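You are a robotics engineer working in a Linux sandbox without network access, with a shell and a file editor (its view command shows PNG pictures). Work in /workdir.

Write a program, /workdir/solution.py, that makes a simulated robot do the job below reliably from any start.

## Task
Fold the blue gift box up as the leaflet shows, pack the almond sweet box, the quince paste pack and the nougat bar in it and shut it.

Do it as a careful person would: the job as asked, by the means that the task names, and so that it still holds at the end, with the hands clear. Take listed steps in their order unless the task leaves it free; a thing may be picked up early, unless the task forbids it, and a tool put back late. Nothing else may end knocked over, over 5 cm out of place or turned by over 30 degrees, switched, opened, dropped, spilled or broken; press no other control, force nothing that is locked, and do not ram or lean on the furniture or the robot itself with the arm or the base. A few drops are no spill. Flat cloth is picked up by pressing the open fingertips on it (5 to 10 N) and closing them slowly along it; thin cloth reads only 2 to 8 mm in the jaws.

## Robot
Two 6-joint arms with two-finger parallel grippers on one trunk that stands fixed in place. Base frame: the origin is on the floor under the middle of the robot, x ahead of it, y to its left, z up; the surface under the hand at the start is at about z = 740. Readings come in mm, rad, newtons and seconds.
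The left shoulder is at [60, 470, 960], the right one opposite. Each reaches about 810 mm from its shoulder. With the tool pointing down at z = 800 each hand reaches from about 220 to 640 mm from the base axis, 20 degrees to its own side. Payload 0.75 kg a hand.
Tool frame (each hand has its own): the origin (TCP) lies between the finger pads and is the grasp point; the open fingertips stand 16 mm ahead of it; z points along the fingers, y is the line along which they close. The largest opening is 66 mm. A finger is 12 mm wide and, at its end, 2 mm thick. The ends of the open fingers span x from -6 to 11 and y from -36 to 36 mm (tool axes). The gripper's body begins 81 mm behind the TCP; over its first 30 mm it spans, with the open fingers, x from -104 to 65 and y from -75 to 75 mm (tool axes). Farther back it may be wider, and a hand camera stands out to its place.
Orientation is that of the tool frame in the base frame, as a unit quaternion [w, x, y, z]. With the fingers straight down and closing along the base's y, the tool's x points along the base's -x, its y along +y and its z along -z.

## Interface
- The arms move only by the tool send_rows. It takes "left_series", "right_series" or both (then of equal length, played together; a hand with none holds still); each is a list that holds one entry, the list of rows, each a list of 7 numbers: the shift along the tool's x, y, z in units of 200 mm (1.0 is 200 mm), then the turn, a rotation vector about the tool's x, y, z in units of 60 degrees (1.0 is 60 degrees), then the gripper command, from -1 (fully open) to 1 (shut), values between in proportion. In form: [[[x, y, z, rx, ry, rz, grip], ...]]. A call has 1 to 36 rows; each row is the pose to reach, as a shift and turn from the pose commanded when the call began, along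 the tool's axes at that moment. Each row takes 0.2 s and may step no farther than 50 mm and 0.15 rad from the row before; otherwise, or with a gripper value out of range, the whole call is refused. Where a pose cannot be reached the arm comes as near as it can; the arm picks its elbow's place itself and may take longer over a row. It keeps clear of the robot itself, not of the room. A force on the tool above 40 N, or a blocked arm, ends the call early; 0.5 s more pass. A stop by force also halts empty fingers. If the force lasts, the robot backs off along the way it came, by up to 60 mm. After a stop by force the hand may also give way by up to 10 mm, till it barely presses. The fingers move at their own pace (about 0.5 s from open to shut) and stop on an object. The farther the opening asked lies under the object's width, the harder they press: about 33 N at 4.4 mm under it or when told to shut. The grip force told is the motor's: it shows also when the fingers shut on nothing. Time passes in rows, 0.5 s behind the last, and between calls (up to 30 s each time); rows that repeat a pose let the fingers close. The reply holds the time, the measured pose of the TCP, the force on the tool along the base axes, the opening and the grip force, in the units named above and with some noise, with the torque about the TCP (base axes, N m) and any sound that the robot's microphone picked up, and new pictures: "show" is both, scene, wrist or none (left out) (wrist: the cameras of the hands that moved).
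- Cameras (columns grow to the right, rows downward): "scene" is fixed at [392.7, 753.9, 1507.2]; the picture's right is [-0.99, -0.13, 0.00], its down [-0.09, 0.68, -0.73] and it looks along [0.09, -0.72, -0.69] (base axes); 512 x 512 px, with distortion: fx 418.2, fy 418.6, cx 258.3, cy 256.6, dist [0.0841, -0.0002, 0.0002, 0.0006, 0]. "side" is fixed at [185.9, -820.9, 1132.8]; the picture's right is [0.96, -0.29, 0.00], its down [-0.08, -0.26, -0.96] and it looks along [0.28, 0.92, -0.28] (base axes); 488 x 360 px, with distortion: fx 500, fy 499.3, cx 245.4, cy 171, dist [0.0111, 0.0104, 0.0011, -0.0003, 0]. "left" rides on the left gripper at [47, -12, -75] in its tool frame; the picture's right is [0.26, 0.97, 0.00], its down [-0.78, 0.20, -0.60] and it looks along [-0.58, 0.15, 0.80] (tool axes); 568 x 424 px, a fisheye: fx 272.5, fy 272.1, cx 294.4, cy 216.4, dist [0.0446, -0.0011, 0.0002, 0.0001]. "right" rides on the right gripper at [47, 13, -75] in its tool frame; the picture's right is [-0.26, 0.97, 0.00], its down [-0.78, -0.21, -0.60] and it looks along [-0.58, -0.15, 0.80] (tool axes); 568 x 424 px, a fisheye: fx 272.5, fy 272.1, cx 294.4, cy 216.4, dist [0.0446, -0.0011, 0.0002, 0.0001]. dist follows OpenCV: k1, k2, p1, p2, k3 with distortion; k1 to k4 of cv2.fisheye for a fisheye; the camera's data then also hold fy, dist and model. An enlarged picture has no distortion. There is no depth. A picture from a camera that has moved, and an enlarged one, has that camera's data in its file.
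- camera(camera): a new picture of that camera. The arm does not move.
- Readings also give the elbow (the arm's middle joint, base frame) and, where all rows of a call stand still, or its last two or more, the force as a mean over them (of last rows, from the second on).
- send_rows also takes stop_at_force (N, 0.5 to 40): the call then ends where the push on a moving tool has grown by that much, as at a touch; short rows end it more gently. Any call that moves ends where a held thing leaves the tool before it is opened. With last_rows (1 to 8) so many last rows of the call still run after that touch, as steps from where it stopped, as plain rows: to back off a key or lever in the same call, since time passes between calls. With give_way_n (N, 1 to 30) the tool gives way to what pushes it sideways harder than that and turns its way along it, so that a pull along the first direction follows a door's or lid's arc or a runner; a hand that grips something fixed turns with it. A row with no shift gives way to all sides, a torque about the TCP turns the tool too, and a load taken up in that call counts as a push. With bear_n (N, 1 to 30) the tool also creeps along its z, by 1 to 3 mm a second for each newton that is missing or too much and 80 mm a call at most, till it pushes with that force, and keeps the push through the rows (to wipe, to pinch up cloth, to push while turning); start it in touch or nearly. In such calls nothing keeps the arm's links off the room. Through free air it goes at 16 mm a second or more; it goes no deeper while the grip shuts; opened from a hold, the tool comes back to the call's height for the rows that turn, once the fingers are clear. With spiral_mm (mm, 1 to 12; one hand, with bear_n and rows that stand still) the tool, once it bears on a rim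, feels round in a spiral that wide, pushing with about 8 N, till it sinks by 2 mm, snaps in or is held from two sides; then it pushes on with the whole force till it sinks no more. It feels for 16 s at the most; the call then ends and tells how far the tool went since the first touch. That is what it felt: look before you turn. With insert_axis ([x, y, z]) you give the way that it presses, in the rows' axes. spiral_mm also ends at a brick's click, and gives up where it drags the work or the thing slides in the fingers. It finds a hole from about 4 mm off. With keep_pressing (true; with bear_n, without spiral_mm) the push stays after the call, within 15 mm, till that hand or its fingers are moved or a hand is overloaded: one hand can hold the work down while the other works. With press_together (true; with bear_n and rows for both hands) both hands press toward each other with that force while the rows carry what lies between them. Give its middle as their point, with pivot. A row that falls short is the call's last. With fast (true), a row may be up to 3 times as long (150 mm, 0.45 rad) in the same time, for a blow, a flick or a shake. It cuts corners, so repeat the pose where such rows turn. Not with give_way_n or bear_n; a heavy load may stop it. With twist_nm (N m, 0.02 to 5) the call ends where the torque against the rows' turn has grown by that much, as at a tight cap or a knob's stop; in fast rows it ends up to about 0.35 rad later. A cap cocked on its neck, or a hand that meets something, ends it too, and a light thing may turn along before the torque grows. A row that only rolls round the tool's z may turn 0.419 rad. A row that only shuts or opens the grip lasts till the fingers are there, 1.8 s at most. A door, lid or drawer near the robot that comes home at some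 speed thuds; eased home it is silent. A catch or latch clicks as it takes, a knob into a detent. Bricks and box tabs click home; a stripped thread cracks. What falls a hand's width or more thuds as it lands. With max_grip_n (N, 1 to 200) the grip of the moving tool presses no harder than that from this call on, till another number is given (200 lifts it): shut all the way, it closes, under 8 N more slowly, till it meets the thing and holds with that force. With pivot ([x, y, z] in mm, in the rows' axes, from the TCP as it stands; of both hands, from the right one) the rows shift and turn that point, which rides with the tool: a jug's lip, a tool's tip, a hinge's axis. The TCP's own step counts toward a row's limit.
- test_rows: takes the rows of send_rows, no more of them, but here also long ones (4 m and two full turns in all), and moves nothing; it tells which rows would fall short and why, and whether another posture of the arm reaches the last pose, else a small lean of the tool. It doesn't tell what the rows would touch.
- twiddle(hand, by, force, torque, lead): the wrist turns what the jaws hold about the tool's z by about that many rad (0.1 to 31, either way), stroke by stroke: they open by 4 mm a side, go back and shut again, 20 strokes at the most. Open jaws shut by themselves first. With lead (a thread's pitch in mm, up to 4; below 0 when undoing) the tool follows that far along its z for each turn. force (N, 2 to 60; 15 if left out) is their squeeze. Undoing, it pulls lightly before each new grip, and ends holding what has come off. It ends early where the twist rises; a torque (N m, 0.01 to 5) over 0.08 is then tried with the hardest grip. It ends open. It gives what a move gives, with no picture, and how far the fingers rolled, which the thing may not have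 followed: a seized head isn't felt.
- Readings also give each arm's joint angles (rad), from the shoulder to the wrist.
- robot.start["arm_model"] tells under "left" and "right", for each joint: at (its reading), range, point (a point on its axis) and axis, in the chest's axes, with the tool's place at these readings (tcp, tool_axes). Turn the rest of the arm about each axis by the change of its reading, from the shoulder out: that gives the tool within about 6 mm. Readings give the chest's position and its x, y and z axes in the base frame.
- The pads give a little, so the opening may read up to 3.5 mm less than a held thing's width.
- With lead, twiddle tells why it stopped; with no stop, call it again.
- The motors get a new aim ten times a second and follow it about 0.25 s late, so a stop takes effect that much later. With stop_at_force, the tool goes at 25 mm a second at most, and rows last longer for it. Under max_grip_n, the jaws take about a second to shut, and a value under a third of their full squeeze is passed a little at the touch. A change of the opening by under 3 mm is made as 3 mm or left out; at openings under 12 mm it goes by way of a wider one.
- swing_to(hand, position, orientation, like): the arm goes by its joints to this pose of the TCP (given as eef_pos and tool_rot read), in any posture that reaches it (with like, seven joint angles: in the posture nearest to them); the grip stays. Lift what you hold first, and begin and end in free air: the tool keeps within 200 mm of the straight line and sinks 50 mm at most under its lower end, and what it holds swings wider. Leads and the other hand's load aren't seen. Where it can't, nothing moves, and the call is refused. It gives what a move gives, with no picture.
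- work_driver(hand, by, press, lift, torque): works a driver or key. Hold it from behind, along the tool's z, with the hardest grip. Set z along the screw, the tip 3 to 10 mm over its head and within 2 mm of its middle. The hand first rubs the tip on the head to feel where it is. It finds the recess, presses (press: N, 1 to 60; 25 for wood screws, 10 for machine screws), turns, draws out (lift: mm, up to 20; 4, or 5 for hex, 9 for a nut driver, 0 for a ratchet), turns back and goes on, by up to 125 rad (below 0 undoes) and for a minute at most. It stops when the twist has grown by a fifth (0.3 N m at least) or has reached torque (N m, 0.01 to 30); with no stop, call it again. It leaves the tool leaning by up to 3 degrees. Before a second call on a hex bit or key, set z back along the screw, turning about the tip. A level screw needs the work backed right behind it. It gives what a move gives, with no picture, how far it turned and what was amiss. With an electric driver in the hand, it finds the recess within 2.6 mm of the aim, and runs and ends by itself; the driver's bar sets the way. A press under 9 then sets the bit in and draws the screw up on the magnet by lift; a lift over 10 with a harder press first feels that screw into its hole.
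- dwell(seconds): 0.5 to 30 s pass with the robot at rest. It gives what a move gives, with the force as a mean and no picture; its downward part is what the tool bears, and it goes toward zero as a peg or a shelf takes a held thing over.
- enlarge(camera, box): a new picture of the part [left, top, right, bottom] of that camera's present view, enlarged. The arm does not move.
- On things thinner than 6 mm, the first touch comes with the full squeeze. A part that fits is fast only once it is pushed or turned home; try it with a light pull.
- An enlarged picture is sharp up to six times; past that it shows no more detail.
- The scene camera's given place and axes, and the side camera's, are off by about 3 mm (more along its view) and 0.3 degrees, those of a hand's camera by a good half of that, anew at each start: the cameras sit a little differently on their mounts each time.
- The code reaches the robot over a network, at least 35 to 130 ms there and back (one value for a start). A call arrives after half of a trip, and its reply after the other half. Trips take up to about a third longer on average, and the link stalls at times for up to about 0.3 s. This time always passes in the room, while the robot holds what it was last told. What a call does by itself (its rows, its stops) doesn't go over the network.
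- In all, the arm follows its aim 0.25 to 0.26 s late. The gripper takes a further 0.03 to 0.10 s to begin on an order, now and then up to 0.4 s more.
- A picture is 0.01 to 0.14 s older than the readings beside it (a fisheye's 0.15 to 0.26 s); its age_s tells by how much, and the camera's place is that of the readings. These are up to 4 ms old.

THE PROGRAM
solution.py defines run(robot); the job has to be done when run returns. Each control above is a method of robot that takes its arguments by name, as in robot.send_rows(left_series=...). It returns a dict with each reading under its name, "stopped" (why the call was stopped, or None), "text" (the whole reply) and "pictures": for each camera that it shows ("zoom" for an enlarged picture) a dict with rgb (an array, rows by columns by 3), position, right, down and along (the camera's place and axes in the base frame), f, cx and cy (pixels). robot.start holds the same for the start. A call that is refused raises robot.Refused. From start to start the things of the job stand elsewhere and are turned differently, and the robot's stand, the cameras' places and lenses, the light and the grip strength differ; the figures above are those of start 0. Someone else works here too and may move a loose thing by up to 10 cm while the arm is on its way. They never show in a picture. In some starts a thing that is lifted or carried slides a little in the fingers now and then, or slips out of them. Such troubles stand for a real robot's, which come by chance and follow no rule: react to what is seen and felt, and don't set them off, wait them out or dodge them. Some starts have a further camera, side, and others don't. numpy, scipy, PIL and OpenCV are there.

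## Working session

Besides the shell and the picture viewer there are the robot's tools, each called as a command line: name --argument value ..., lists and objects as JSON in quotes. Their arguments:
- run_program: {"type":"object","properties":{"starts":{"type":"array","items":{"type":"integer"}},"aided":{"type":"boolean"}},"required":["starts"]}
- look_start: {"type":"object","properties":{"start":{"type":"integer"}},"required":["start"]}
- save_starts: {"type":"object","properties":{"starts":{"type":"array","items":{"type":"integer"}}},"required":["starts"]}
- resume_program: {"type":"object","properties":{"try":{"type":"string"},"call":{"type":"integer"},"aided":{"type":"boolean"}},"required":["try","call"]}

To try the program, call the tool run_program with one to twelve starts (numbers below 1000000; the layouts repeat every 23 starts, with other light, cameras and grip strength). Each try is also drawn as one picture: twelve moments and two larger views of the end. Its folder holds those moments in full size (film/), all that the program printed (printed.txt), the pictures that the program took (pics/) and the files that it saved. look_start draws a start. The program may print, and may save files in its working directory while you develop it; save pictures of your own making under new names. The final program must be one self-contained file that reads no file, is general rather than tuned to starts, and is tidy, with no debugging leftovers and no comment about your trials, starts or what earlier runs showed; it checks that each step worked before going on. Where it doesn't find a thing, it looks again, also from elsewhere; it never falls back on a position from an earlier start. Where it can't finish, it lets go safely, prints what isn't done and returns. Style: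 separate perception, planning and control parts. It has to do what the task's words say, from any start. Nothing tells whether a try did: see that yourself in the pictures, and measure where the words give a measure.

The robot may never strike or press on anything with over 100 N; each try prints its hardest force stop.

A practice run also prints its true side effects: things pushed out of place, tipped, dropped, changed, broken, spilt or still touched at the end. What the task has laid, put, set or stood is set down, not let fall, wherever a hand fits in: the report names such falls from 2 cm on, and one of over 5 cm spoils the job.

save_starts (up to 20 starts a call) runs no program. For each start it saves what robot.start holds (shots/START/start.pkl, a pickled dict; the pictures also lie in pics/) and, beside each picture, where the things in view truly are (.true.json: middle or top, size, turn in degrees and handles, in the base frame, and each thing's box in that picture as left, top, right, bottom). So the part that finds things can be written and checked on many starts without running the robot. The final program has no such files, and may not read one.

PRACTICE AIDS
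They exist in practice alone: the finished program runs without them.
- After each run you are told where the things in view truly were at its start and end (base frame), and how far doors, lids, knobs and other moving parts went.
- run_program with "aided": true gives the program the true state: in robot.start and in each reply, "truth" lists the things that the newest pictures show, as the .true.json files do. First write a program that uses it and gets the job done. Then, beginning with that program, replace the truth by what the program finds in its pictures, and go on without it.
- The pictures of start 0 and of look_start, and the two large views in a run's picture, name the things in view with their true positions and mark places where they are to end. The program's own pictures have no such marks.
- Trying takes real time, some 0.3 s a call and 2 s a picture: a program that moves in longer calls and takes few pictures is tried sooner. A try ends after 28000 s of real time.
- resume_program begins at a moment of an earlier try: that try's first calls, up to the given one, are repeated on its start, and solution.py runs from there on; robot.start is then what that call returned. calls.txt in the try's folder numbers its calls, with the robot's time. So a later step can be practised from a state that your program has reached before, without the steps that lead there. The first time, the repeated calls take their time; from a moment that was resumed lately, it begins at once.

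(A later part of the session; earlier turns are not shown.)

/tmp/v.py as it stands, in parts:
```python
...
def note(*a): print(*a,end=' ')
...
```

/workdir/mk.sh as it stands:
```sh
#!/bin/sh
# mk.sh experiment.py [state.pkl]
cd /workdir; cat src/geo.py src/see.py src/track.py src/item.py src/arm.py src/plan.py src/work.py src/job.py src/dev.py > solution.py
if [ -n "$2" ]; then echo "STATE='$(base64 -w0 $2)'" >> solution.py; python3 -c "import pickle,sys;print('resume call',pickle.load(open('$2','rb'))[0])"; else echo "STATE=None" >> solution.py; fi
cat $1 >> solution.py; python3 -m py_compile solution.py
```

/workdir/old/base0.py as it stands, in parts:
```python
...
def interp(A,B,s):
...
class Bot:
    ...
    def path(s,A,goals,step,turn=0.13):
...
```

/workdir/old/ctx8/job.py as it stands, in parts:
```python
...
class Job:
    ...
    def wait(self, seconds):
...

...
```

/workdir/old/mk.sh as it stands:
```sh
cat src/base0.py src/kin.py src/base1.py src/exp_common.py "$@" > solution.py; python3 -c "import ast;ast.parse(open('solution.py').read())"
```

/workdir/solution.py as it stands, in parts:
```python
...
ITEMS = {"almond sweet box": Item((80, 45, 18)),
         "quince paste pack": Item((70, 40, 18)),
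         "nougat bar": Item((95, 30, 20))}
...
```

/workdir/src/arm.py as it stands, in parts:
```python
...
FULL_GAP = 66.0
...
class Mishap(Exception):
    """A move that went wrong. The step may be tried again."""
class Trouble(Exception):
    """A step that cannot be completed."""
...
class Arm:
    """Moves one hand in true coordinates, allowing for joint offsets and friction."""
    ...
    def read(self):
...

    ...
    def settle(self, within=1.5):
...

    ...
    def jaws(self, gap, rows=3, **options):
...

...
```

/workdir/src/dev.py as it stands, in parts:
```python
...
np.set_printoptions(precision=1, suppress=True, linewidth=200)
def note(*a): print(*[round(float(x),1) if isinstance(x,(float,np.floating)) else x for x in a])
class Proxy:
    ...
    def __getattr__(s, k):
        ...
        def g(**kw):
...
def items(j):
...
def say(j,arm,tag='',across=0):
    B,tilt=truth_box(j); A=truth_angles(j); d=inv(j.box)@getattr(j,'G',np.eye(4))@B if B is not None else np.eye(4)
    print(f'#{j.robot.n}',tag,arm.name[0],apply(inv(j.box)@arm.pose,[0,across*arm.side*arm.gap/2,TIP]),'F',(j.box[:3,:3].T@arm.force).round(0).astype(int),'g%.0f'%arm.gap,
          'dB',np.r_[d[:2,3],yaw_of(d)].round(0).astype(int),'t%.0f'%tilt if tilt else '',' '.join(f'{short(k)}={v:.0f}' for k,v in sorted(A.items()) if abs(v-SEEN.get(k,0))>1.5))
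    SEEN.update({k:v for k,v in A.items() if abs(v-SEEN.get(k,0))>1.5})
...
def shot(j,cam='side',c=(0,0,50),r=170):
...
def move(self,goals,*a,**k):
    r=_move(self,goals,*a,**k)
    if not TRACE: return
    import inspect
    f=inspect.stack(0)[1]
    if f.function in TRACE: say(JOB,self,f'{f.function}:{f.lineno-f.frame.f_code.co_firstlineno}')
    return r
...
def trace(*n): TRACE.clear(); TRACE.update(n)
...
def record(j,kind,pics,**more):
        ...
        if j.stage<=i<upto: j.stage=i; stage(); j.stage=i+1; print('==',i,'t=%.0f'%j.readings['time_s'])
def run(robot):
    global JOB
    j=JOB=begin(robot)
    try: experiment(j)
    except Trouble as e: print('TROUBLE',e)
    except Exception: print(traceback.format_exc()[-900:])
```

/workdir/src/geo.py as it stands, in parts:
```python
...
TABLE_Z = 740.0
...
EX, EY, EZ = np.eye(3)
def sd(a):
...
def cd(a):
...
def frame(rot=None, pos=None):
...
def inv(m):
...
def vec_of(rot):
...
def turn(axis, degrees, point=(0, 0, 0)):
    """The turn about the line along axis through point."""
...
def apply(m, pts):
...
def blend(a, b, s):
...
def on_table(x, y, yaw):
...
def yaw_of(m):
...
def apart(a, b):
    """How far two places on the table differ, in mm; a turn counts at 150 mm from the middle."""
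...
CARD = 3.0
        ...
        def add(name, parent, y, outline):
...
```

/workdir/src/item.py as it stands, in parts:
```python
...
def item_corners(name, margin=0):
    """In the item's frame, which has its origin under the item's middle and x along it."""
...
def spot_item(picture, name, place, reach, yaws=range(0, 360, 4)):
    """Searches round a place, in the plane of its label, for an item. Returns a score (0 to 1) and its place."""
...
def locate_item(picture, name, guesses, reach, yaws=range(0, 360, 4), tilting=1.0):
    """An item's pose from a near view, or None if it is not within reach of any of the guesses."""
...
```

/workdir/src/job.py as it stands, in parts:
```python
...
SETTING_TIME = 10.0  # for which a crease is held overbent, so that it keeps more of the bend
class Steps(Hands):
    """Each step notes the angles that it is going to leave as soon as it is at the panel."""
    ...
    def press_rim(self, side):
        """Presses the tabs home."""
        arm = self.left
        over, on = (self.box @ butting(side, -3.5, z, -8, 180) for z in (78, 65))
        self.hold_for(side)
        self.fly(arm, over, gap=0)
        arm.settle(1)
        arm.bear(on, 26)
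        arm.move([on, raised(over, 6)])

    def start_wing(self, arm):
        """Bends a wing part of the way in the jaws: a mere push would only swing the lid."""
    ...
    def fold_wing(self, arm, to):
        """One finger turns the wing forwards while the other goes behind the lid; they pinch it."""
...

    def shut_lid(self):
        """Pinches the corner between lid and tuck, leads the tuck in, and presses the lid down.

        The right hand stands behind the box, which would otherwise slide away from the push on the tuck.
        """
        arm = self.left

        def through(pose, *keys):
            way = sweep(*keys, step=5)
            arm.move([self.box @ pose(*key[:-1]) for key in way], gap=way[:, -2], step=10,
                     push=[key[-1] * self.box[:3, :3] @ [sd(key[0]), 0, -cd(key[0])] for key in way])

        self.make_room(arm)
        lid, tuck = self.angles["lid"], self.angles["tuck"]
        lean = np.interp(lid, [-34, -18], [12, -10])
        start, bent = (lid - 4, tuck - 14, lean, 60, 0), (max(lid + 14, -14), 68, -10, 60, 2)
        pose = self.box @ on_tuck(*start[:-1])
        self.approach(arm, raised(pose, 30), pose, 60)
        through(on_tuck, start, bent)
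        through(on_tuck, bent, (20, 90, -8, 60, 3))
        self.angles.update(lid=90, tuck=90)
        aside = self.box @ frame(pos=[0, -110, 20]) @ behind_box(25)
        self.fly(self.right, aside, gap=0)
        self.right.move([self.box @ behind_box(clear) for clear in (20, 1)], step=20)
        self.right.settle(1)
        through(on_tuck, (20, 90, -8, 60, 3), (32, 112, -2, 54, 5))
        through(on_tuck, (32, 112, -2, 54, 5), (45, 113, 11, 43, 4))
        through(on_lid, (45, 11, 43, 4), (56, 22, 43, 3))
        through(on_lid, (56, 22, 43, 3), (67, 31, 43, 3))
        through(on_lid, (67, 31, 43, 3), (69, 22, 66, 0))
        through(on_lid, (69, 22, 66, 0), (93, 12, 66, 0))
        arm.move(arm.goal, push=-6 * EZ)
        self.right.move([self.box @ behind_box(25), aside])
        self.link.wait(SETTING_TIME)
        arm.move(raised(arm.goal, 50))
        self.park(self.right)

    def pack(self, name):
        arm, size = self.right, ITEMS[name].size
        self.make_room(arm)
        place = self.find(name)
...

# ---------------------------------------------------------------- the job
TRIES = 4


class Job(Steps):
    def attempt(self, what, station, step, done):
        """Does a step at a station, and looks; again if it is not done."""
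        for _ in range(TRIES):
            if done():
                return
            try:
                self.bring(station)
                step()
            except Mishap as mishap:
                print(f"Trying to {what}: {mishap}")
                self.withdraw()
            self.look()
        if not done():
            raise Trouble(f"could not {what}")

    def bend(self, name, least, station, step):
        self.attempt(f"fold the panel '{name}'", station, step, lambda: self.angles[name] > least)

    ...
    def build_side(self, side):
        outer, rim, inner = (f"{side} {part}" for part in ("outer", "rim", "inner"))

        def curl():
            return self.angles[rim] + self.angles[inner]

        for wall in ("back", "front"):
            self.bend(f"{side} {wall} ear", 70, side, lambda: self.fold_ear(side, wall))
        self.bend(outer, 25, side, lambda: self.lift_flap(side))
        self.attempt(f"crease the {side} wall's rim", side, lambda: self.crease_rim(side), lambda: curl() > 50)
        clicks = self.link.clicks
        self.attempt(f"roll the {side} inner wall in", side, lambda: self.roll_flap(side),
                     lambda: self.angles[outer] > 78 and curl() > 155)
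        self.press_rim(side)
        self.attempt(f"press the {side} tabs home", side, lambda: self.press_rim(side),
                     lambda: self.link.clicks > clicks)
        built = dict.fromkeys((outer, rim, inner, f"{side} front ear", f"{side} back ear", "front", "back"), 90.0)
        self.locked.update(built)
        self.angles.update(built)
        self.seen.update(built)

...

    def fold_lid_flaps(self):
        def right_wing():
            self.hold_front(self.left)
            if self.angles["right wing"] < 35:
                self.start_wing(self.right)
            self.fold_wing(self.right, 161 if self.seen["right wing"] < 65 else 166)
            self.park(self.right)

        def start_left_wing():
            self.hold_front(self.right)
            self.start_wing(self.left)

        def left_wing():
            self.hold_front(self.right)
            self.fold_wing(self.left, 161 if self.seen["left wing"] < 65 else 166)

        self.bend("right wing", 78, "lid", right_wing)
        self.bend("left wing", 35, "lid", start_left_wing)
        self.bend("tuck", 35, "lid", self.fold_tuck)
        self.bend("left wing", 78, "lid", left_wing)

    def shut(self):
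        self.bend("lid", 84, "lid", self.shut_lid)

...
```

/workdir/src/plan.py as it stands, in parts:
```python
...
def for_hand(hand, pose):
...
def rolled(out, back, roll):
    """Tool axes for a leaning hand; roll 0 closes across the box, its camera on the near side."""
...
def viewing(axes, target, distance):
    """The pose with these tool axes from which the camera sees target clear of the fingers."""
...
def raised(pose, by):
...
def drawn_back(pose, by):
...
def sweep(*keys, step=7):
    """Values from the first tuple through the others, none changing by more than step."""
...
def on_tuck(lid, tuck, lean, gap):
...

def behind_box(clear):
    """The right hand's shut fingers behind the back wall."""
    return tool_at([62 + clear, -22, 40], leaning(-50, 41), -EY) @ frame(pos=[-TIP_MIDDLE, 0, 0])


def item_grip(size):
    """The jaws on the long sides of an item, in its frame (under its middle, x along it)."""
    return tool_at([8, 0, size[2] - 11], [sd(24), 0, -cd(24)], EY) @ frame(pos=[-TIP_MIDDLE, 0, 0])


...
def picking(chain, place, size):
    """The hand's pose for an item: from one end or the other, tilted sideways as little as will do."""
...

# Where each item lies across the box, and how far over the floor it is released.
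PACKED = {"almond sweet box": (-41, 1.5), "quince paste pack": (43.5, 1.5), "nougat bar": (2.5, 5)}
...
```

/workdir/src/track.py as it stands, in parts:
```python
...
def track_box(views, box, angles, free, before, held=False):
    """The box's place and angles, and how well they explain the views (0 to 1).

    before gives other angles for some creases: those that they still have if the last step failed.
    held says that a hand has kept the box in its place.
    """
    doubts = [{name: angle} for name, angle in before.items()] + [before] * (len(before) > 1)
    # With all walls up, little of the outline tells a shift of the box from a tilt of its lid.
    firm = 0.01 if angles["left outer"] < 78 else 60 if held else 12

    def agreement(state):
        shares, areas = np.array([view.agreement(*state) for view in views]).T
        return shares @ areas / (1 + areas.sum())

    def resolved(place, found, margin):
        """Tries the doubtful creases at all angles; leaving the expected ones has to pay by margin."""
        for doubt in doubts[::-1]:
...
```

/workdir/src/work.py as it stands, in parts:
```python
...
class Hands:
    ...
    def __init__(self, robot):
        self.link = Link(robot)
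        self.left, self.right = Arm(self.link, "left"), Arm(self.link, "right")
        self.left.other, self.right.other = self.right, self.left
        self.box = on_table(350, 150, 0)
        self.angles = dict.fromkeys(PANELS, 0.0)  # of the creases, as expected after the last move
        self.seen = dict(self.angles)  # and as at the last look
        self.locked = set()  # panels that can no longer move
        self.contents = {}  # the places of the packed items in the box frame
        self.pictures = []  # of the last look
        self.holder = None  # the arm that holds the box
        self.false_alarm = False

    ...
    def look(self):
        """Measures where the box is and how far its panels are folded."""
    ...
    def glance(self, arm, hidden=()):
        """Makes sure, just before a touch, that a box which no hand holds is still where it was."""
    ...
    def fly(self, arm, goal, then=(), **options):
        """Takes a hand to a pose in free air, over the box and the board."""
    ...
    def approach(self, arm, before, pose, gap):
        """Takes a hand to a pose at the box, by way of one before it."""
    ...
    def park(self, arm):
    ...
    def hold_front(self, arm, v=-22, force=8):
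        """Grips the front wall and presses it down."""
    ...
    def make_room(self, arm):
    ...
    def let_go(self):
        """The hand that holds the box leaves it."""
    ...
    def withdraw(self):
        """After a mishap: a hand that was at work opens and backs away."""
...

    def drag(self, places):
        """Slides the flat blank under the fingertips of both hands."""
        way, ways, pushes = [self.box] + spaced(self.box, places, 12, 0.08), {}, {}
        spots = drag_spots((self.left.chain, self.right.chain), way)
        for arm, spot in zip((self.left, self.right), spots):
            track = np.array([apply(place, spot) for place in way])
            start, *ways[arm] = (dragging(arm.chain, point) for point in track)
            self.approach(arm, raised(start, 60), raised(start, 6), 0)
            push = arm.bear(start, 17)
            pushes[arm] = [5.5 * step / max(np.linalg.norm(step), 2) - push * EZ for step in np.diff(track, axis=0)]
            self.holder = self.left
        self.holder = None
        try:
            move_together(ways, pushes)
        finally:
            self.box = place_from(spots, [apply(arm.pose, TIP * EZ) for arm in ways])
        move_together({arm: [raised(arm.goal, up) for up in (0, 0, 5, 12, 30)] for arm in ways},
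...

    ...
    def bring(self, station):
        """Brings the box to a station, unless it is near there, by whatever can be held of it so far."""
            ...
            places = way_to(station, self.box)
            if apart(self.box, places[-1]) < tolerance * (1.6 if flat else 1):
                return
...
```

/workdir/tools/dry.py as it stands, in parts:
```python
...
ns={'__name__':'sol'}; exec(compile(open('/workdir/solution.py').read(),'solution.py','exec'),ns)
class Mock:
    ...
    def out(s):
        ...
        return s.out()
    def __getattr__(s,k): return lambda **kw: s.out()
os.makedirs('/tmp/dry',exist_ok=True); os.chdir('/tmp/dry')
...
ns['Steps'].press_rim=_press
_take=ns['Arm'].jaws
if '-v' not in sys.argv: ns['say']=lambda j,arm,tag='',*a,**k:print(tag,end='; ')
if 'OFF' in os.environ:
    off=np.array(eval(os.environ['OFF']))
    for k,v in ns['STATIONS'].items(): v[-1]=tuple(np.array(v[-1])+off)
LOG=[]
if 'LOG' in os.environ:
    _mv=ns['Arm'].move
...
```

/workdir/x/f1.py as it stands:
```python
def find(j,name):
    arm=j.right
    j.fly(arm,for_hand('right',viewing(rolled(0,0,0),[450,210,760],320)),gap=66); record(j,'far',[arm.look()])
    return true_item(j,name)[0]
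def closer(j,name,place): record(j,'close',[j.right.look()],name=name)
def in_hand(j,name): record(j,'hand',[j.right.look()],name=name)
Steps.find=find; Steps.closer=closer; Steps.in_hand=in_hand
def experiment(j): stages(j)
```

View /workdir/view/m.png

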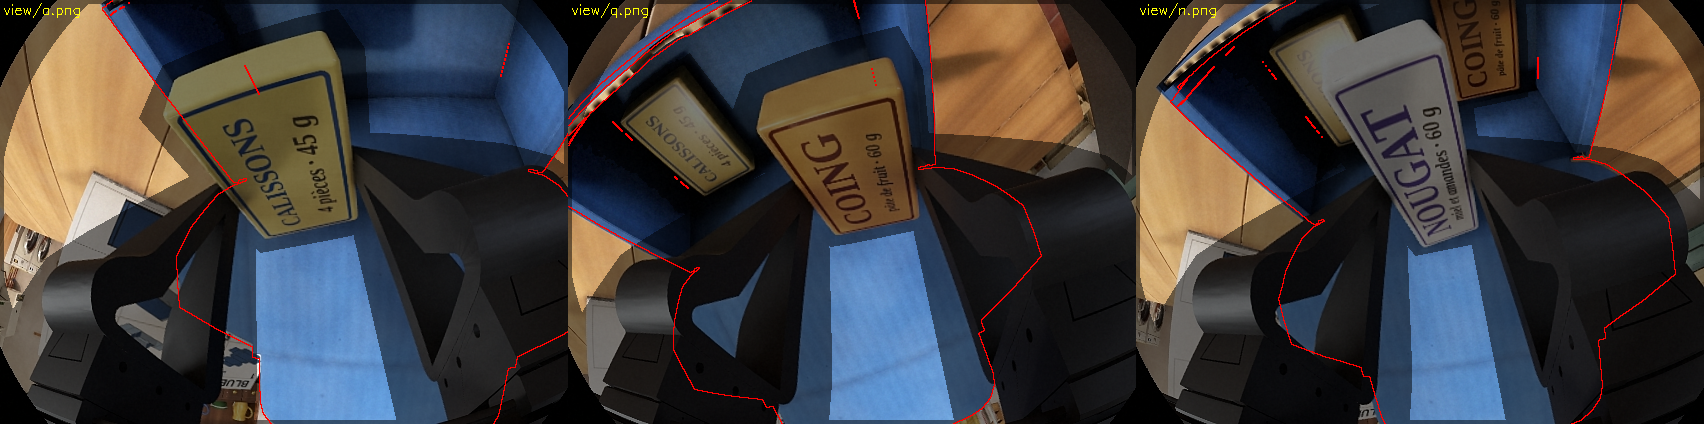

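```bash
cd /workdir; python3 - <<'E'
import re
def sub(f,a,b):
    s=open(f).read(); assert s.count(a)==1,(f,a,s.count(a)); open(f,'w').write(s.replace(a,b))
def cut(f,a,b,new):
    s=open(f).read(); i=s.index(a); k=s.index(b,i) if b else len(s); open(f,'w').write(s[:i]+new+s[k:])
J='src/job.py'; P='src/plan.py'; W='src/work.py'
sub('src/track.py','60 if held else 12','25 if held else 12')
cut(J,'    def shut_lid(self):','\n\n# ---------------------------------------------------------------- the job','''    def shut_lid(self):
        """Pinches the corner between lid and tuck, leads the tuck in, and presses the lid down.

        The tuck is bent while the lid is still upright: later, the push on it would slide the box.
        """
        arm = self.left

        def through(pose, *keys, **options):
            way = sweep(*keys, step=5)
            arm.move([self.box @ pose(*key[:-1]) for key in way], gap=way[:, -2], step=10,
                     push=[key[-1] * self.box[:3, :3] @ [sd(key[0]), 0, -cd(key[0])] for key in way], **options)

        self.make_room(arm)
        lid, tuck = self.angles["lid"], self.angles["tuck"]
        start, at = (lid - 4, tuck - 14, np.interp(lid, [-34, -18, 10, 55], [12, -10, -14, 0]), 60, 0), max(lid + 8, 14)
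        bent, lean = (max(lid + 14, -14) if lid < 0 else lid + 2, max(68, tuck), -10, 60, 2), at - 31
        pose = self.box @ on_tuck(*start[:-1])
        self.approach(arm, raised(pose, 30), pose, 60)
        self.angles.update(lid=90, tuck=90)
        through(on_tuck, start, bent)
        through(on_tuck, bent, (max(at - 9, lid + 3), 85, lean + 3, 60, 3))
        through(on_tuck, (max(at - 9, lid + 3), 85, lean + 3, 60, 3), (at - 2, 105, lean + 3, 48, 5))
        through(on_tuck, (at - 2, 105, lean + 3, 48, 5), (at, 117, lean, 40, 6), stay=3, max_grip_n=10)
        through(on_lid, (at, lean, 40, 6), (max(at, 45), max(lean, 14), 40, 4))
        through(on_lid, (max(at, 45), max(lean, 14), 40, 4), (max(at, 58), max(lean, 26), 40, 3))
        through(on_lid, (max(at, 58), max(lean, 26), 40, 3), (68, 33, 40, 2))
        through(on_lid, (68, 33, 40, 2), (70, 22, 66, 0), max_grip_n=200)
        through(on_lid, (70, 22, 66, 0), (93, 12, 66, 0))
        arm.move(arm.goal, push=-6 * EZ)
        self.link.wait(SETTING_TIME)
        arm.move(raised(arm.goal, 50))

    def find(self, name):
        """Where an item lies: in the box, on the board or on the table."""
        arm = self.right
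        for picture in self.pictures:
            score, place = spot_item(picture, name, raised(self.box, CARD), 70)
            if score > 0.48 and lies_in(self.box, place):
                return place
        for x, y in SEARCH:
            self.fly(arm, search_view(x, y), gap=FULL_GAP)
            picture = arm.look()
            score, place = max((spot_item(picture, name, raised(on_table(x, y, 0), height), 200)
                                for height in (BOARD_HEIGHT, 0)), key=lambda found: found[0])
            note("   far", name[0], "%.2f" % score)
            if score > 0.45 and not lies_in(self.box, place):
                place = self.sight(name, place, 65, 110)
                if place is not None:
                    return place
        raise Mishap(f"the {name} is not to be seen")

    def sight(self, name, place, back, reach):
        """Measures an item's place from so far short of gripping it. None if it is not there."""
        arm, size = self.right, ITEMS[name].size
        pose = drawn_back(picking(arm.chain, place, size), back)
        if back > 50:
            self.fly(arm, pose, gap=size[1] + 18)
        else:
            arm.move(pose)
        return locate_item(arm.look(), name, [place], reach)

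    def pick(self, name, place):
        """Grips an item and lifts it. Returns the hand's pose for putting it back."""
        arm, size = self.right, ITEMS[name].size
        for back, reach in ((60, 110), (60, 110), (24, 20)):
            before, place = place, self.sight(name, place, back, reach)
            if place is None:
                raise Mishap(f"the {name} has been moved")
        if np.linalg.norm((place - before)[:3, 3]) > 8:
            raise Mishap(f"the {name} has been moved")
        grip = picking(arm.chain, place, size)
        arm.move(grip, step=12)
        arm.settle()
        arm.jaws(0, rows=7, max_grip_n=6.5)
        if not self.holds(name):
            raise Mishap(f"the jaws have not shut on the {name}")
        arm.move(raised(grip, 60), carrying=True)
        return grip

    def holds(self, name):
        return abs(self.right.gap - ITEMS[name].size[1] + 1) < 6

    def put_in(self, name):
        """Sets the held item down in the box, allowing for the way it lies in the fingers."""
        arm, size = self.right, ITEMS[name].size
        held = inv(item_grip(size))
        goal = self.box @ setting_down(name, held, self.contents)
        self.fly(arm, raised(goal, 100), then=[raised(goal, 72)], carrying=True)
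        picture = arm.look()
        pose = locate_item(picture, name, [picture.tool @ turn(EY, a, 12 * EZ) @ held for a in (0, 12, -12, 24, -24)],
                           25, (0, 180), tilting=8)
        if pose is None or not self.holds(name):
            raise Mishap(f"the {name} has slipped")
        held = inv(picture.tool) @ pose
        self.glance(arm, [apply(pose, item_corners(name, 4))])
        goal = self.box @ setting_down(name, held, self.contents)
        arm.move(raised(goal, 66), carrying=True)
        arm.move(raised(goal, 20), step=15, carrying=True)
        arm.settle(1)
        arm.move(goal, step=7, stay=1)
        arm.jaws(size[1] + 5, max_grip_n=200)
        arm.move([drawn_back(goal, 25), raised(drawn_back(goal, 25), 45)], step=15)
        return locate_item(arm.look(), name, [frame(pos=(goal @ held)[:3, 3] * [1, 1, 0] + (TABLE_Z + CARD) * EZ)
                                              @ turn(EZ, yaw_of(self.box))], 25, tilting=5)

    def put_back(self, name, grip):
        arm = self.right
        arm.move(raised(arm.goal, max(0, 130 - arm.height)))
        self.fly(arm, raised(grip, 90), then=[raised(grip, 20)])
        arm.move(raised(grip, 2), step=7, stay=1)
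        arm.jaws(ITEMS[name].size[1] + 18, max_grip_n=200)

    def pack(self, name):
        self.make_room(self.right)
        place = self.find(name)
        if not lies_in(self.box, place):
            grip = self.pick(name, place)
            try:
                place = self.put_in(name)
            except Mishap:
                if self.holds(name) and self.right.asked_gap == 0:
                    self.put_back(name, grip)
                raise
        if place is not None and lies_in(self.box, place):
            self.contents[name] = inv(self.box) @ place
        self.park(self.right)
''')
cut(J,'    def fold_lid_flaps(self):','    def shut(self):','''    def fold_lid_flaps(self):
        def wing(arm):
            name = f"{arm.name} wing"
            self.hold_front(arm.other)
            if self.angles[name] < 35:
                self.start_wing(arm)
            self.fold_wing(arm, 162 if self.seen[name] < 65 else 166)
            if arm is self.right:
                self.park(arm)

        self.bend("right wing", 78, "lid", lambda: wing(self.right))
        self.bend("tuck", 35, "lid", self.fold_tuck)
        self.bend("left wing", 78, "lid", lambda: wing(self.left))

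''')
s=open(J).read()+'''

def run(robot):
    job = Job(robot)
    stages = job.stages()
    for index, (_, stage) in enumerate(stages):
        try:
            stage()
        except Trouble as trouble:
            job.give_up()
            print(f"Stopped: {trouble}. Not done: {', '.join(what for what, _ in stages[index:])}.")
            return
    job.clear_hands()
    print("The box is folded, packed and shut.")
'''
open(J,'w').write(s)
cut(J,'    def attempt(self','    def bend(','''    def attempt(self, what, station, step, done):
        """Does a step at a station, and looks; again if it is not done."""
        for _ in range(TRIES):
            if done():
                return
            try:
                self.bring(station)
                step()
                self.look()
            except Mishap as mishap:
                print(f"Trying to {what}: {mishap}")
                self.withdraw()
                self.look()
        if not done():
            raise Trouble(f"could not {what}")

''')
sub(J,'        except Trouble as trouble:\n            job.give_up()','        except (Mishap, Trouble) as trouble:\n            job.give_up()')
sub(J,'''        self.press_rim(side)
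        self.attempt(f"press the {side} tabs home", side, lambda: self.press_rim(side),
                     lambda: self.link.clicks > clicks)
''','''        self.attempt(f"press the {side} tabs home", side, lambda: self.press_rim(side),
                     lambda: side in self.pressed and self.link.clicks > clicks)
''')
sub(J,'''        arm.move([on, raised(over, 6)])
''','''        self.pressed.add(side)
        arm.move([on, raised(over, 6)])
''')
sub(W,'''        self.contents = {}''','''        self.pressed = set()  # sides whose tabs have been pressed home
        self.contents = {}''')
sub(W,'''    def drag(self''','''    def clear_hands(self):
        self.let_go()
        for arm in (self.left, self.right):
            self.park(arm)

    def give_up(self):
        """Lets go of everything, as far as that can be done."""
        for step in (self.withdraw, self.clear_hands):
            try:
                step()
            except (Mishap, Trouble) as trouble:
                print(f"Letting go: {trouble}")

    def drag(self''')
sub(W,'''            if apart(self.box, places[-1]) < tolerance * (1.6 if flat else 1):''','''            if apart(self.box, places[-1]) < tolerance * (1.6 if flat else 1) or self.angles["lid"] > 15 and not flat:''')
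cut(P,'def behind_box(clear):','def item_grip','''BOARD_HEIGHT = 12.0
# The parts of the table that are searched for an item, one after the other.
SEARCH = [(450, -210), (560, -210), (340, -210), (500, -30), (450, -380), (340, -40), (620, -120), (260, -300)]


def search_view(x, y):
    return for_hand("right", viewing(rolled(20 * (y > -100), 0, 0), [x, -y, TABLE_Z + 25], 280))


''')
cut(P,'# Where each item lies across',None,'''# Where each item lies across the box, and how far over what is under it it is released.
PACKED = {"almond sweet box": (-39.5, 1.5), "quince paste pack": (42, 1.5), "nougat bar": (2.5, 5)}


def lies_in(box, place):
    return (np.abs(apply(inv(box), place[:3, 3])[:2]) < (56, 80)).all()


def setting_down(name, held, contents):
    """The hand's pose in the box frame for releasing an item that has the pose held in the tool frame.

    Near a side wall the item is tilted, so that the fingers clear the wall.
    """
    size, (v, height) = ITEMS[name].size, PACKED[name]
    tilt = np.sign(v) * np.interp(abs(v) + size[1] / 2, [46, 62], [0, 16])
    place = frame(pos=[1, v, 0]) @ turn(EX, tilt, [0, -np.sign(v) * size[1] / 2, 0])
    usual, level = place @ item_grip(size), place @ inv(held)
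    pose = blend(usual, level, min(1, 0.17 / (1e-6 + np.linalg.norm(vec_of(usual[:3, :3].T @ level[:3, :3])))))
    corners = apply(pose @ held, item_corners(name))
    floor = max([CARD] + [apply(other, item_corners(key))[:, 2].max() for key, other in contents.items()
                          if abs(other[1, 3] - v) < (size[1] + ITEMS[key].size[1]) / 2 - 4])
    shift = apply(place, item_corners(name)).mean(0) - corners.mean(0)
    return frame(pos=[*shift[:2], floor + height - corners[:, 2].min()]) @ pose
''')
E
grep -n "in_box\|behind_box" src/*.py tools/*.py x/f1.py
```

```text
(no output)
```

```bash
cd /workdir; python3 - <<'E'
def sub(f,a,b):
    s=open(f).read(); assert s.count(a)==1,(f,a,s.count(a)); open(f,'w').write(s.replace(a,b))
def cut(f,a,b,new):
    s=open(f).read(); i=s.index(a); k=s.index(b,i) if b else len(s); open(f,'w').write(s[:i]+new+s[k:])
J='src/job.py'; P='src/plan.py'; W='src/work.py'
sub(P,'[46, 62]','[46, 64]')
sub(W,'or self.angles["lid"] > 15 and not flat:','or self.contents and self.angles["lid"] > 15:')
sub(J,'TRIES = 4','TRIES = 5')
sub(J,'''                place = self.sight(name, place, 65, 110)
''','''                self.fly(arm, drawn_back(picking(arm.chain, place, size), 65), gap=size[1] + 18)
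                place = locate_item(arm.look(), name, [place], 110)
''')
sub(J,'''        arm = self.right
        for picture in self.pictures:''','''        arm, size = self.right, ITEMS[name].size
        for picture in self.pictures:''')
cut(J,'    def sight(self','        arm.move(grip, step=12)','''    def pick(self, name, place):
        """Grips an item and lifts it. Returns the hand's pose for putting it back."""
        arm, size = self.right, ITEMS[name].size
        grip = picking(arm.chain, place, size)
        self.fly(arm, drawn_back(grip, 60), then=[drawn_back(grip, 24)])
        found = locate_item(arm.look(), name, [place], 20)
        if found is None or np.linalg.norm((found - place)[:3, 3]) > 8:
            raise Mishap(f"the {name} has been moved")
        grip = found @ inv(place) @ grip
''')
sub('src/dev.py',"""'g%.0f'%arm.gap,""","""'g%.0f/%.1f'%(arm.gap,j.readings[arm.name+'_grasp_force']),""")
sub('src/dev.py',"""    if f.function in TRACE:""","""    if f.function in TRACE or f.function=='through' and inspect.stack(0)[2].function in TRACE:""")
E
cat > x/f1.py <<'E'
_alook=Arm.look
def alook(a):
    p=_alook(a)
    if a.name=='right' and JOB.stage==5: record(JOB,'item',[p])
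    return p
Arm.look=alook
_pack=Steps.pack
def pack(j,name): _pack(j,name); items(j)
Steps.pack=pack
def experiment(j):
    trace('shut_lid')
    try: stages(j); j.clear_hands()
    except (Trouble,Mishap) as e: print('TROUBLE',e); j.give_up()
    shot(j,'scene',r=130)
E
python3 - <<'E'
s=open('/workdir/tools/dry.py').read()
s=s.replace("_take=ns['Arm'].jaws\n","""_take=ns['Arm'].jaws
ns['Steps'].holds=lambda j,n:True
def _spot(p,name,place,*a,**k):
    j=ns['JOB']; return 0.9,ns['true_item'](j,name)[0]
ns['spot_item']=_spot
ns['locate_item']=lambda p,name,g,*a,**k:g[0]
""")
s=s.replace("    def __getattr__(s,k): return lambda **kw: s.out()","    def __getattr__(s,k): return lambda **kw: s.out()")
open('/workdir/tools/dry.py','w').write(s)
E
sh mk.sh x/f1.py; time BOARD=-60 sh dry.sh | tail -70
```

```text
== 0 t=5
   DRY ['pry:15', '<lambda>:0'] left rail/table -3
   DRY ['pry:15', '<lambda>:0'] left rail/table 6
   DRY ['pry:15', '<lambda>:0'] left rail/table -6
   DRY ['pry:15', '<lambda>:0'] left rail/table 8
   DRY ['move_together:9', 'drag:13'] left rail/other hous 19 | left wrist/other hous 6 | left rail/other f+ 15 | right f+/other rail 8 | right hous/other wrist 13
   DRY ['pry:15', '<lambda>:0'] left rail/table -6
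   DRY ['pry:15', '<lambda>:0'] left rail/table 9
   DRY ['pry:15', '<lambda>:0'] left rail/table -3
   DRY ['pry:15', '<lambda>:0'] left rail/table 8
== 1 t=168
   DRY ['through:2', 'raise_front:17'] right f+/other rail 22
   DRY ['through:3', 'raise_back:22'] left rail/tuck 5 | left cam/tuck 6
   DRY ['through:3', 'raise_back:24'] left rail/tuck 1 | left cam/tuck 4
== 2 t=281
   DRY ['slide:4', 'bring:17'] left hous/RW 5 | left hous/tuck 1 | left rail/lid 2 | left hous/lid 1 | left wrist/lid 5
   DRY ['fold_ear:8', '<lambda>:0'] left hous/RW 4
   DRY ['fold_ear:11', '<lambda>:0'] left cam/RI 10
   DRY ['fold_ear:14', '<lambda>:0'] left hous/RFE 7
   DRY ['fold_ear:11', '<lambda>:0'] left rail/RW 7
   DRY ['fold_ear:14', '<lambda>:0'] left rail/RW 7
   pinch 2
   down [-10.8 -83.2  11.9] [0 0 0]
== 3 t=468
   DRY ['fold_ear:8', '<lambda>:0'] left cam/LI 4 | left hous/LW 1
   DRY ['fold_ear:11', '<lambda>:0'] left rail/LW 8
   DRY ['fold_ear:14', '<lambda>:0'] left rail/LW 6
   DRY ['crease_rim:16', '<lambda>:0'] left hous/other rail 21
   DRY ['through:2', 'roll_flap:15'] left rail/other cam 14 | left rail/other f+ 17 | left rail/other f- 23
   DRY ['through:2', 'roll_flap:17'] left rail/other cam 19 | left rail/other f+ 15 | left rail/other f- 21
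   DRY ['through:2', 'roll_flap:18'] left rail/other f+ 17 | left rail/other f- 23
   pinch 2
   DRY ['roll_flap:21', '<lambda>:0'] left rail/other f+ 21
   down [11.3 81.5  9.9] [0 0 0]
== 4 t=666
   DRY ['slide:4', 'bring:9'] right hous/RW 8
   far a 0.90
   DRY ['pick:4', 'pack:4'] right f+/board 6 | right f-/board 5
   DRY ['pick:9', 'pack:4'] right f+/board 0 | right f-/board 0
   DRY ['jaws:2', 'pick:11'] right f+/board 0 | right f-/board 0
   far q 0.90
   DRY ['pick:9', 'pack:4'] right f+/board 0 | right f-/board 0
   DRY ['settle:3', 'pick:10'] right f+/board 0 | right f-/board 0
   DRY ['settle:3', 'pick:10'] right f+/board 0 | right f-/board 0
   DRY ['jaws:2', 'pick:11'] right f+/board 0 | right f-/board 0
   DRY ['put_in:15', 'pack:6'] right rail/front 7
   DRY ['settle:3', 'put_in:16'] right rail/front 6
   far n 0.90
   DRY ['pick:9', 'pack:4'] right f+/board 0 | right f-/board 0
   DRY ['jaws:2', 'pick:11'] right f+/board 0 | right f-/board 0
== 5 t=811
   DRY ['start_wing:6', 'wing:4'] left cam/other cam 18
== 6 t=985
 == 7 t=1027
time 1030.5000000000753
real	0m45.321s
user	0m44.816s
sys	0m0.210s
```

```bash
cd /workdir; python3 - <<'E'
s=open('src/dev.py').read()
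s=s.replace("def note(*a):","""import builtins, os
def print(*a,**k):
    if os.getcwd()=='/tmp/dry' or os.getcwd()=='/workdir': return builtins.print(*a,**k)
    with open('log.txt','a') as f: builtins.print(*a,**k,file=f)
def note(*a):""")
s=s.replace("""    except Exception: print(traceback.format_exc()[-900:])""","""    except Exception: print(traceback.format_exc()[-900:])
    if os.path.exists('log.txt'): builtins.print('stage',j.stage,[l[:80] for l in open('log.txt').read().splitlines() if l.startswith(('TROUBLE','Trace','Trying'))][-2:])""")
open('src/dev.py','w').write(s)
E
sh mk.sh x/f1.py
```

```text
(no output)
```

run_program --starts '[0,1,3,4,5,6,7,8,9,10,11,12]' --aided true

```text
start 0: the program ran to its end; ended at 1635 s after 749 calls; force stops 0; side effects: none; picture: runs/071_start0/film.png
truly, at the start (base frame, mm): blue gift box middle [377.0, 130.0, 741.0], turned -90.0 degrees; almond sweet box middle [588.0, -241.0, 761.0], turned -126.0 degrees; blue gift box inside top [381.0, 130.0, 743.0], turned -90.0 degrees; quince paste pack middle [520.0, -186.0, 761.0], turned -135.0 degrees; nougat bar middle [457.0, -137.0, 762.0], turned -125.0 degrees; blue gift box front wall middle [289.0, 129.0, 741.0], turned to 0.0 degrees (shut 90.0, open 0.0); blue gift box left front ear middle [289.0, 239.0, 741.0], turned to -0.0 degrees (shut 90.0, open 0.0); blue gift box left outer wall middle [376.0, 250.0, 741.0], turned to -0.0 degrees (shut 90.0, open 0.0); blue gift box right front ear middle [291.0, 19.0, 741.0], turned to -0.0 degrees (shut 90.0, open 0.0); blue gift box back wall middle [465.0, 131.0, 741.0], turned to -0.0 degrees (shut 90.0, open 0.0); blue gift box right outer wall middle [378.0, 10.0, 741.0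], turned to -0.0 degrees (shut 90.0, open 0.0); blue gift box left wall top middle [375.0, 285.0, 741.0], turned to 0.0 degrees (shut 90.0, open 0.0); blue gift box left back ear middle [462.0, 241.0, 741.0], turned to 0.0 degrees (shut 90.0, open 0.0); blue gift box right wall top middle [378.0, -25.0, 741.0], turned to 0.0 degrees (shut 90.0, open 0.0); blue gift box right back ear middle [464.0, 21.0, 741.0], turned to 0.0 degrees (shut 90.0, open 0.0); blue gift box left inner wall middle [375.0, 319.0, 741.0], turned to 0.0 degrees (shut 90.0, open 0.0)
truly, at the end (base frame, mm): blue gift box middle [339.0, 106.0, 741.0], turned -101.0 degrees; almond sweet box middle [335.0, 67.0, 752.0], turned 169.0 degrees; blue gift box inside top [343.0, 105.0, 743.0], turned -101.0 degrees; quince paste pack middle [346.0, 147.0, 752.0], turned 169.0 degrees; nougat bar middle [339.0, 107.0, 753.0], turned 169.0 degrees; blue gift box left wall top middle [355.0, 189.0, 804.0], turned to 92.7 degrees (shut 90.0, open 0.0); blue gift box left front ear middle [324.0, 195.0, 772.0], turned to 89.5 degrees (shut 90.0, open 0.0); blue gift box left outer wall middle [356.0, 193.0, 773.0], turned to 89.6 degrees (shut 90.0, open 0.0); blue gift box left lid wing middle [354.0, 179.0, 779.0], turned to 95.3 degrees (shut 90.0, open 0.0); blue gift box left inner wall middle [355.0, 186.0, 773.0], turned to 86.7 degrees (shut 90.0, open 0.0); blue gift box left back ear middle [386.0, 183.0, 771.0], turned to 89.5 degrees (shut 90.0, open 0.0); blue gift box lid middle [339.0, 106.0, 802.0], turned to 91.2 degrees (shut 90.0, open 0.0); blue gift box front wall middle [283.0, 117.0, 773.0], turned to 89.2 degrees (shut 90.0, open 0.0); blue gift box tuck flap middle [286.0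, 116.0, 772.0], turned to 88.4 degrees (shut 90.0, open 0.0); blue gift box back wall middle [394.0, 95.0, 773.0], turned to 91.2 degrees (shut 90.0, open 0.0); sweets board middle [524.0, -190.0, 746.0], turned -129.0 degrees
truly, parts that move: blue gift box front wall turns from 90 (shut) to 0 (open) degrees: 0 at the start, 0 to 153.2 on the way, 89.2 at the end; blue gift box left front ear turns from 90 (shut) to 0 (open) degrees: -0 at the start, -52.8 to 152.7 on the way, 89.5 at the end; blue gift box left outer wall turns from 90 (shut) to 0 (open) degrees: -0 at the start, -0.1 to 90.4 on the way, 89.6 at the end; blue gift box right front ear turns from 90 (shut) to 0 (open) degrees: -0 at the start, -52.8 to 145.5 on the way, 89.5 at the end; blue gift box back wall turns from 90 (shut) to 0 (open) degrees: -0 at the start, -0.1 to 161.8 on the way, 91.2 at the end; blue gift box right outer wall turns from 90 (shut) to 0 (open) degrees: -0 at the start, -0.2 to 91.8 on the way, 89.6 at the end; blue gift box left wall top turns from 90 (shut) to 0 (open) degrees: 0 at the start, -1.4 to 98.2 on the way, 92.7 at the end; blue gift box left back ear turns from 90 (shut) to 0 (open) degrees: 0 at the start, -76.5 to 144 on the way, 89.5 at the end
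stage 8 []

start 1: the program ran to its end; ended at 1742 s after 787 calls; force stops 0; side effects: none; picture: runs/071_start1/film.png
truly, at the start (base frame, mm): blue gift box middle [344.0, 244.0, 741.0], turned -80.0 degrees; almond sweet box middle [403.0, -191.0, 761.0], turned 134.0 degrees; blue gift box inside top [348.0, 245.0, 743.0], turned -80.0 degrees; quince paste pack middle [469.0, -134.0, 761.0], turned 125.0 degrees; nougat bar middle [529.0, -81.0, 762.0], turned 135.0 degrees; blue gift box back wall middle [431.0, 259.0, 741.0], turned to -0.0 degrees (shut 90.0, open 0.0); blue gift box right back ear middle [448.0, 150.0, 741.0], turned to 0.0 degrees (shut 90.0, open 0.0); blue gift box right outer wall middle [364.0, 126.0, 741.0], turned to -0.0 degrees (shut 90.0, open 0.0); blue gift box right wall top middle [370.0, 91.0, 741.0], turned to 0.0 degrees (shut 90.0, open 0.0); blue gift box front wall middle [258.0, 229.0, 741.0], turned to 0.0 degrees (shut 90.0, open 0.0); blue gift box lid middle [516.0, 273.0, 741.0], turned to -0.0 degrees (shut 90.0, open 0.0); blue gift box right lid wing middle [533.0, 175.0, 741.0], turned to 0.0 degrees (shut 90.0, open 0.0); blue gift box right front ear middle [277.0, 121.0, 741.0], turned to -0.0 degrees (shut 90.0, open 0.0); blue gift box left back ear middle [411.0, 367.0, 741.0], turned to 0.0 degrees (shut 90.0, open 0.0); blue gift box left outer wall middle [324.0, 362.0, 741.0], turned to -0.0 degrees (shut 90.0, open 0.0); blue gift box right inner wall middle [376.0, 58.0, 741.0], turned to 0.0 degrees (shut 90.0, open 0.0)
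truly, at the end (base frame, mm): blue gift box middle [339.0, 100.0, 741.0], turned -99.0 degrees; almond sweet box middle [338.0, 56.0, 752.0], turned -8.0 degrees; blue gift box inside top [343.0, 99.0, 743.0], turned -99.0 degrees; quince paste pack middle [352.0, 144.0, 752.0], turned -9.0 degrees; nougat bar middle [346.0, 102.0, 753.0], turned 172.0 degrees; blue gift box left wall top middle [353.0, 184.0, 805.0], turned to 86.5 degrees (shut 90.0, open 0.0); blue gift box left front ear middle [322.0, 189.0, 772.0], turned to 89.5 degrees (shut 90.0, open 0.0); blue gift box left outer wall middle [354.0, 187.0, 773.0], turned to 89.6 degrees (shut 90.0, open 0.0); blue gift box left inner wall middle [352.0, 180.0, 774.0], turned to 92.8 degrees (shut 90.0, open 0.0); blue gift box left lid wing middle [352.0, 174.0, 779.0], turned to 95.5 degrees (shut 90.0, open 0.0); blue gift box left back ear middle [383.0, 179.0, 771.0], turned to 89.5 degrees (shut 90.0, open 0.0); blue gift box lid middle [340.0, 100.0, 802.0], turned to 91.2 degrees (shut 90.0, open 0.0); blue gift box front wall middle [283.0, 109.0, 773.0], turned to 89.2 degrees (shut 90.0, open 0.0); blue gift box tuck flap middle [286.0, 109.0, 772.0], turned to 88.4 degrees (shut 90.0, open 0.0); blue gift box back wall middle [395.0, 91.0, 773.0], turned to 91.2 degrees (shut 90.0, open 0.0); sweets board middle [465.0, -137.0, 746.0], turned 131.0 degrees
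truly, parts that move: blue gift box back wall turns from 90 (shut) to 0 (open) degrees: -0 at the start, -0.5 to 161.1 on the way, 91.2 at the end; blue gift box right back ear turns from 90 (shut) to 0 (open) degrees: 0 at the start, -74.1 to 146.1 on the way, 89.5 at the end; blue gift box right outer wall turns from 90 (shut) to 0 (open) degrees: -0 at the start, -0.1 to 91.7 on the way, 89.6 at the end; blue gift box right wall top turns from 90 (shut) to 0 (open) degrees: 0 at the start, -2.1 to 94.8 on the way, 90.4 at the end; blue gift box front wall turns from 90 (shut) to 0 (open) degrees: 0 at the start, 0 to 152.8 on the way, 89.2 at the end; blue gift box lid turns from 90 (shut) to 0 (open) degrees: -0 at the start, -57.6 to 91.2 on the way, 91.2 at the end; blue gift box right lid wing turns from 90 (shut) to 0 (open) degrees: 0 at the start, -1.2 to 162.3 on the way, 94.3 at the end; blue gift box right front ear turns from 90 (shut) to 0 (open) degrees: -0 at the start, -51.2 to 143.9 on the way, 89.5 at the end
stage 8 []

start 3: the program ran to its end; ended at 1283 s after 604 calls; force stops 0; side effects: none; picture: runs/071_start3/film.png
truly, at the start (base frame, mm): blue gift box middle [328.0, 274.0, 741.0], turned -70.0 degrees; almond sweet box middle [386.0, -71.0, 761.0], turned -18.0 degrees; blue gift box inside top [332.0, 275.0, 743.0], turned -70.0 degrees; quince paste pack middle [354.0, -152.0, 761.0], turned -27.0 degrees; nougat bar middle [325.0, -226.0, 762.0], turned -17.0 degrees; blue gift box right outer wall middle [370.0, 161.0, 741.0], turned to -0.0 degrees (shut 90.0, open 0.0); blue gift box front wall middle [246.0, 243.0, 741.0], turned to 0.0 degrees (shut 90.0, open 0.0); blue gift box back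 wall middle [411.0, 304.0, 741.0], turned to -0.0 degrees (shut 90.0, open 0.0); blue gift box right wall top middle [382.0, 129.0, 741.0], turned to 0.0 degrees (shut 90.0, open 0.0); blue gift box right front ear middle [286.0, 141.0, 741.0], turned to -0.0 degrees (shut 90.0, open 0.0); blue gift box right back ear middle [448.0, 201.0, 741.0], turned to 0.0 degrees (shut 90.0, open 0.0); blue gift box right inner wall middle [394.0, 96.0, 741.0], turned to 0.0 degrees (shut 90.0, open 0.0); sweets board middle [356.0, -147.0, 746.0], turned -21.0 degrees; blue gift box left outer wall middle [287.0, 386.0, 741.0], turned to -0.0 degrees (shut 90.0, open 0.0); blue gift box right lid wing middle [527.0, 241.0, 741.0], turned to 0.0 degrees (shut 90.0, open 0.0); blue gift box lid middle [492.0, 335.0, 741.0], turned to -0.0 degrees (shut 90.0, open 0.0)
truly, at the end (base frame, mm): blue gift box middle [328.0, 111.0, 741.0], turned -41.0 degrees; almond sweet box middle [358.0, 88.0, 752.0], turned 49.0 degrees; blue gift box inside top [330.0, 114.0, 743.0], turned -41.0 degrees; quince paste pack middle [353.0, -154.0, 761.0], turned -28.0 degrees; nougat bar middle [325.0, -226.0, 762.0], turned -17.0 degrees; blue gift box left lid wing middle [307.0, 241.0, 852.0], turned to 0.2 degrees (shut 90.0, open 0.0); blue gift box tuck flap middle [407.0, 203.0, 926.0], turned to 10.0 degrees (shut 90.0, open 0.0); blue gift box lid middle [383.0, 175.0, 852.0], turned to -29.3 degrees (shut 90.0, open 0.0); blue gift box left wall top middle [263.0, 167.0, 804.0], turned to 93.7 degrees (shut 90.0, open 0.0); blue gift box left back ear middle [284.0, 191.0, 772.0], turned to 89.5 degrees (shut 90.0, open 0.0); blue gift box left outer wall middle [260.0, 169.0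, 773.0], turned to 89.6 degrees (shut 90.0, open 0.0); blue gift box left inner wall middle [266.0, 164.0, 773.0], turned to 85.6 degrees (shut 90.0, open 0.0); blue gift box back wall middle [365.0, 154.0, 773.0], turned to 89.4 degrees (shut 90.0, open 0.0); blue gift box left front ear middle [243.0, 143.0, 772.0], turned to 89.5 degrees (shut 90.0, open 0.0); blue gift box right lid wing middle [459.0, 110.0, 852.0], turned to 0.2 degrees (shut 90.0, open 0.0); sweets board middle [356.0, -147.0, 746.0], turned -21.0 degrees
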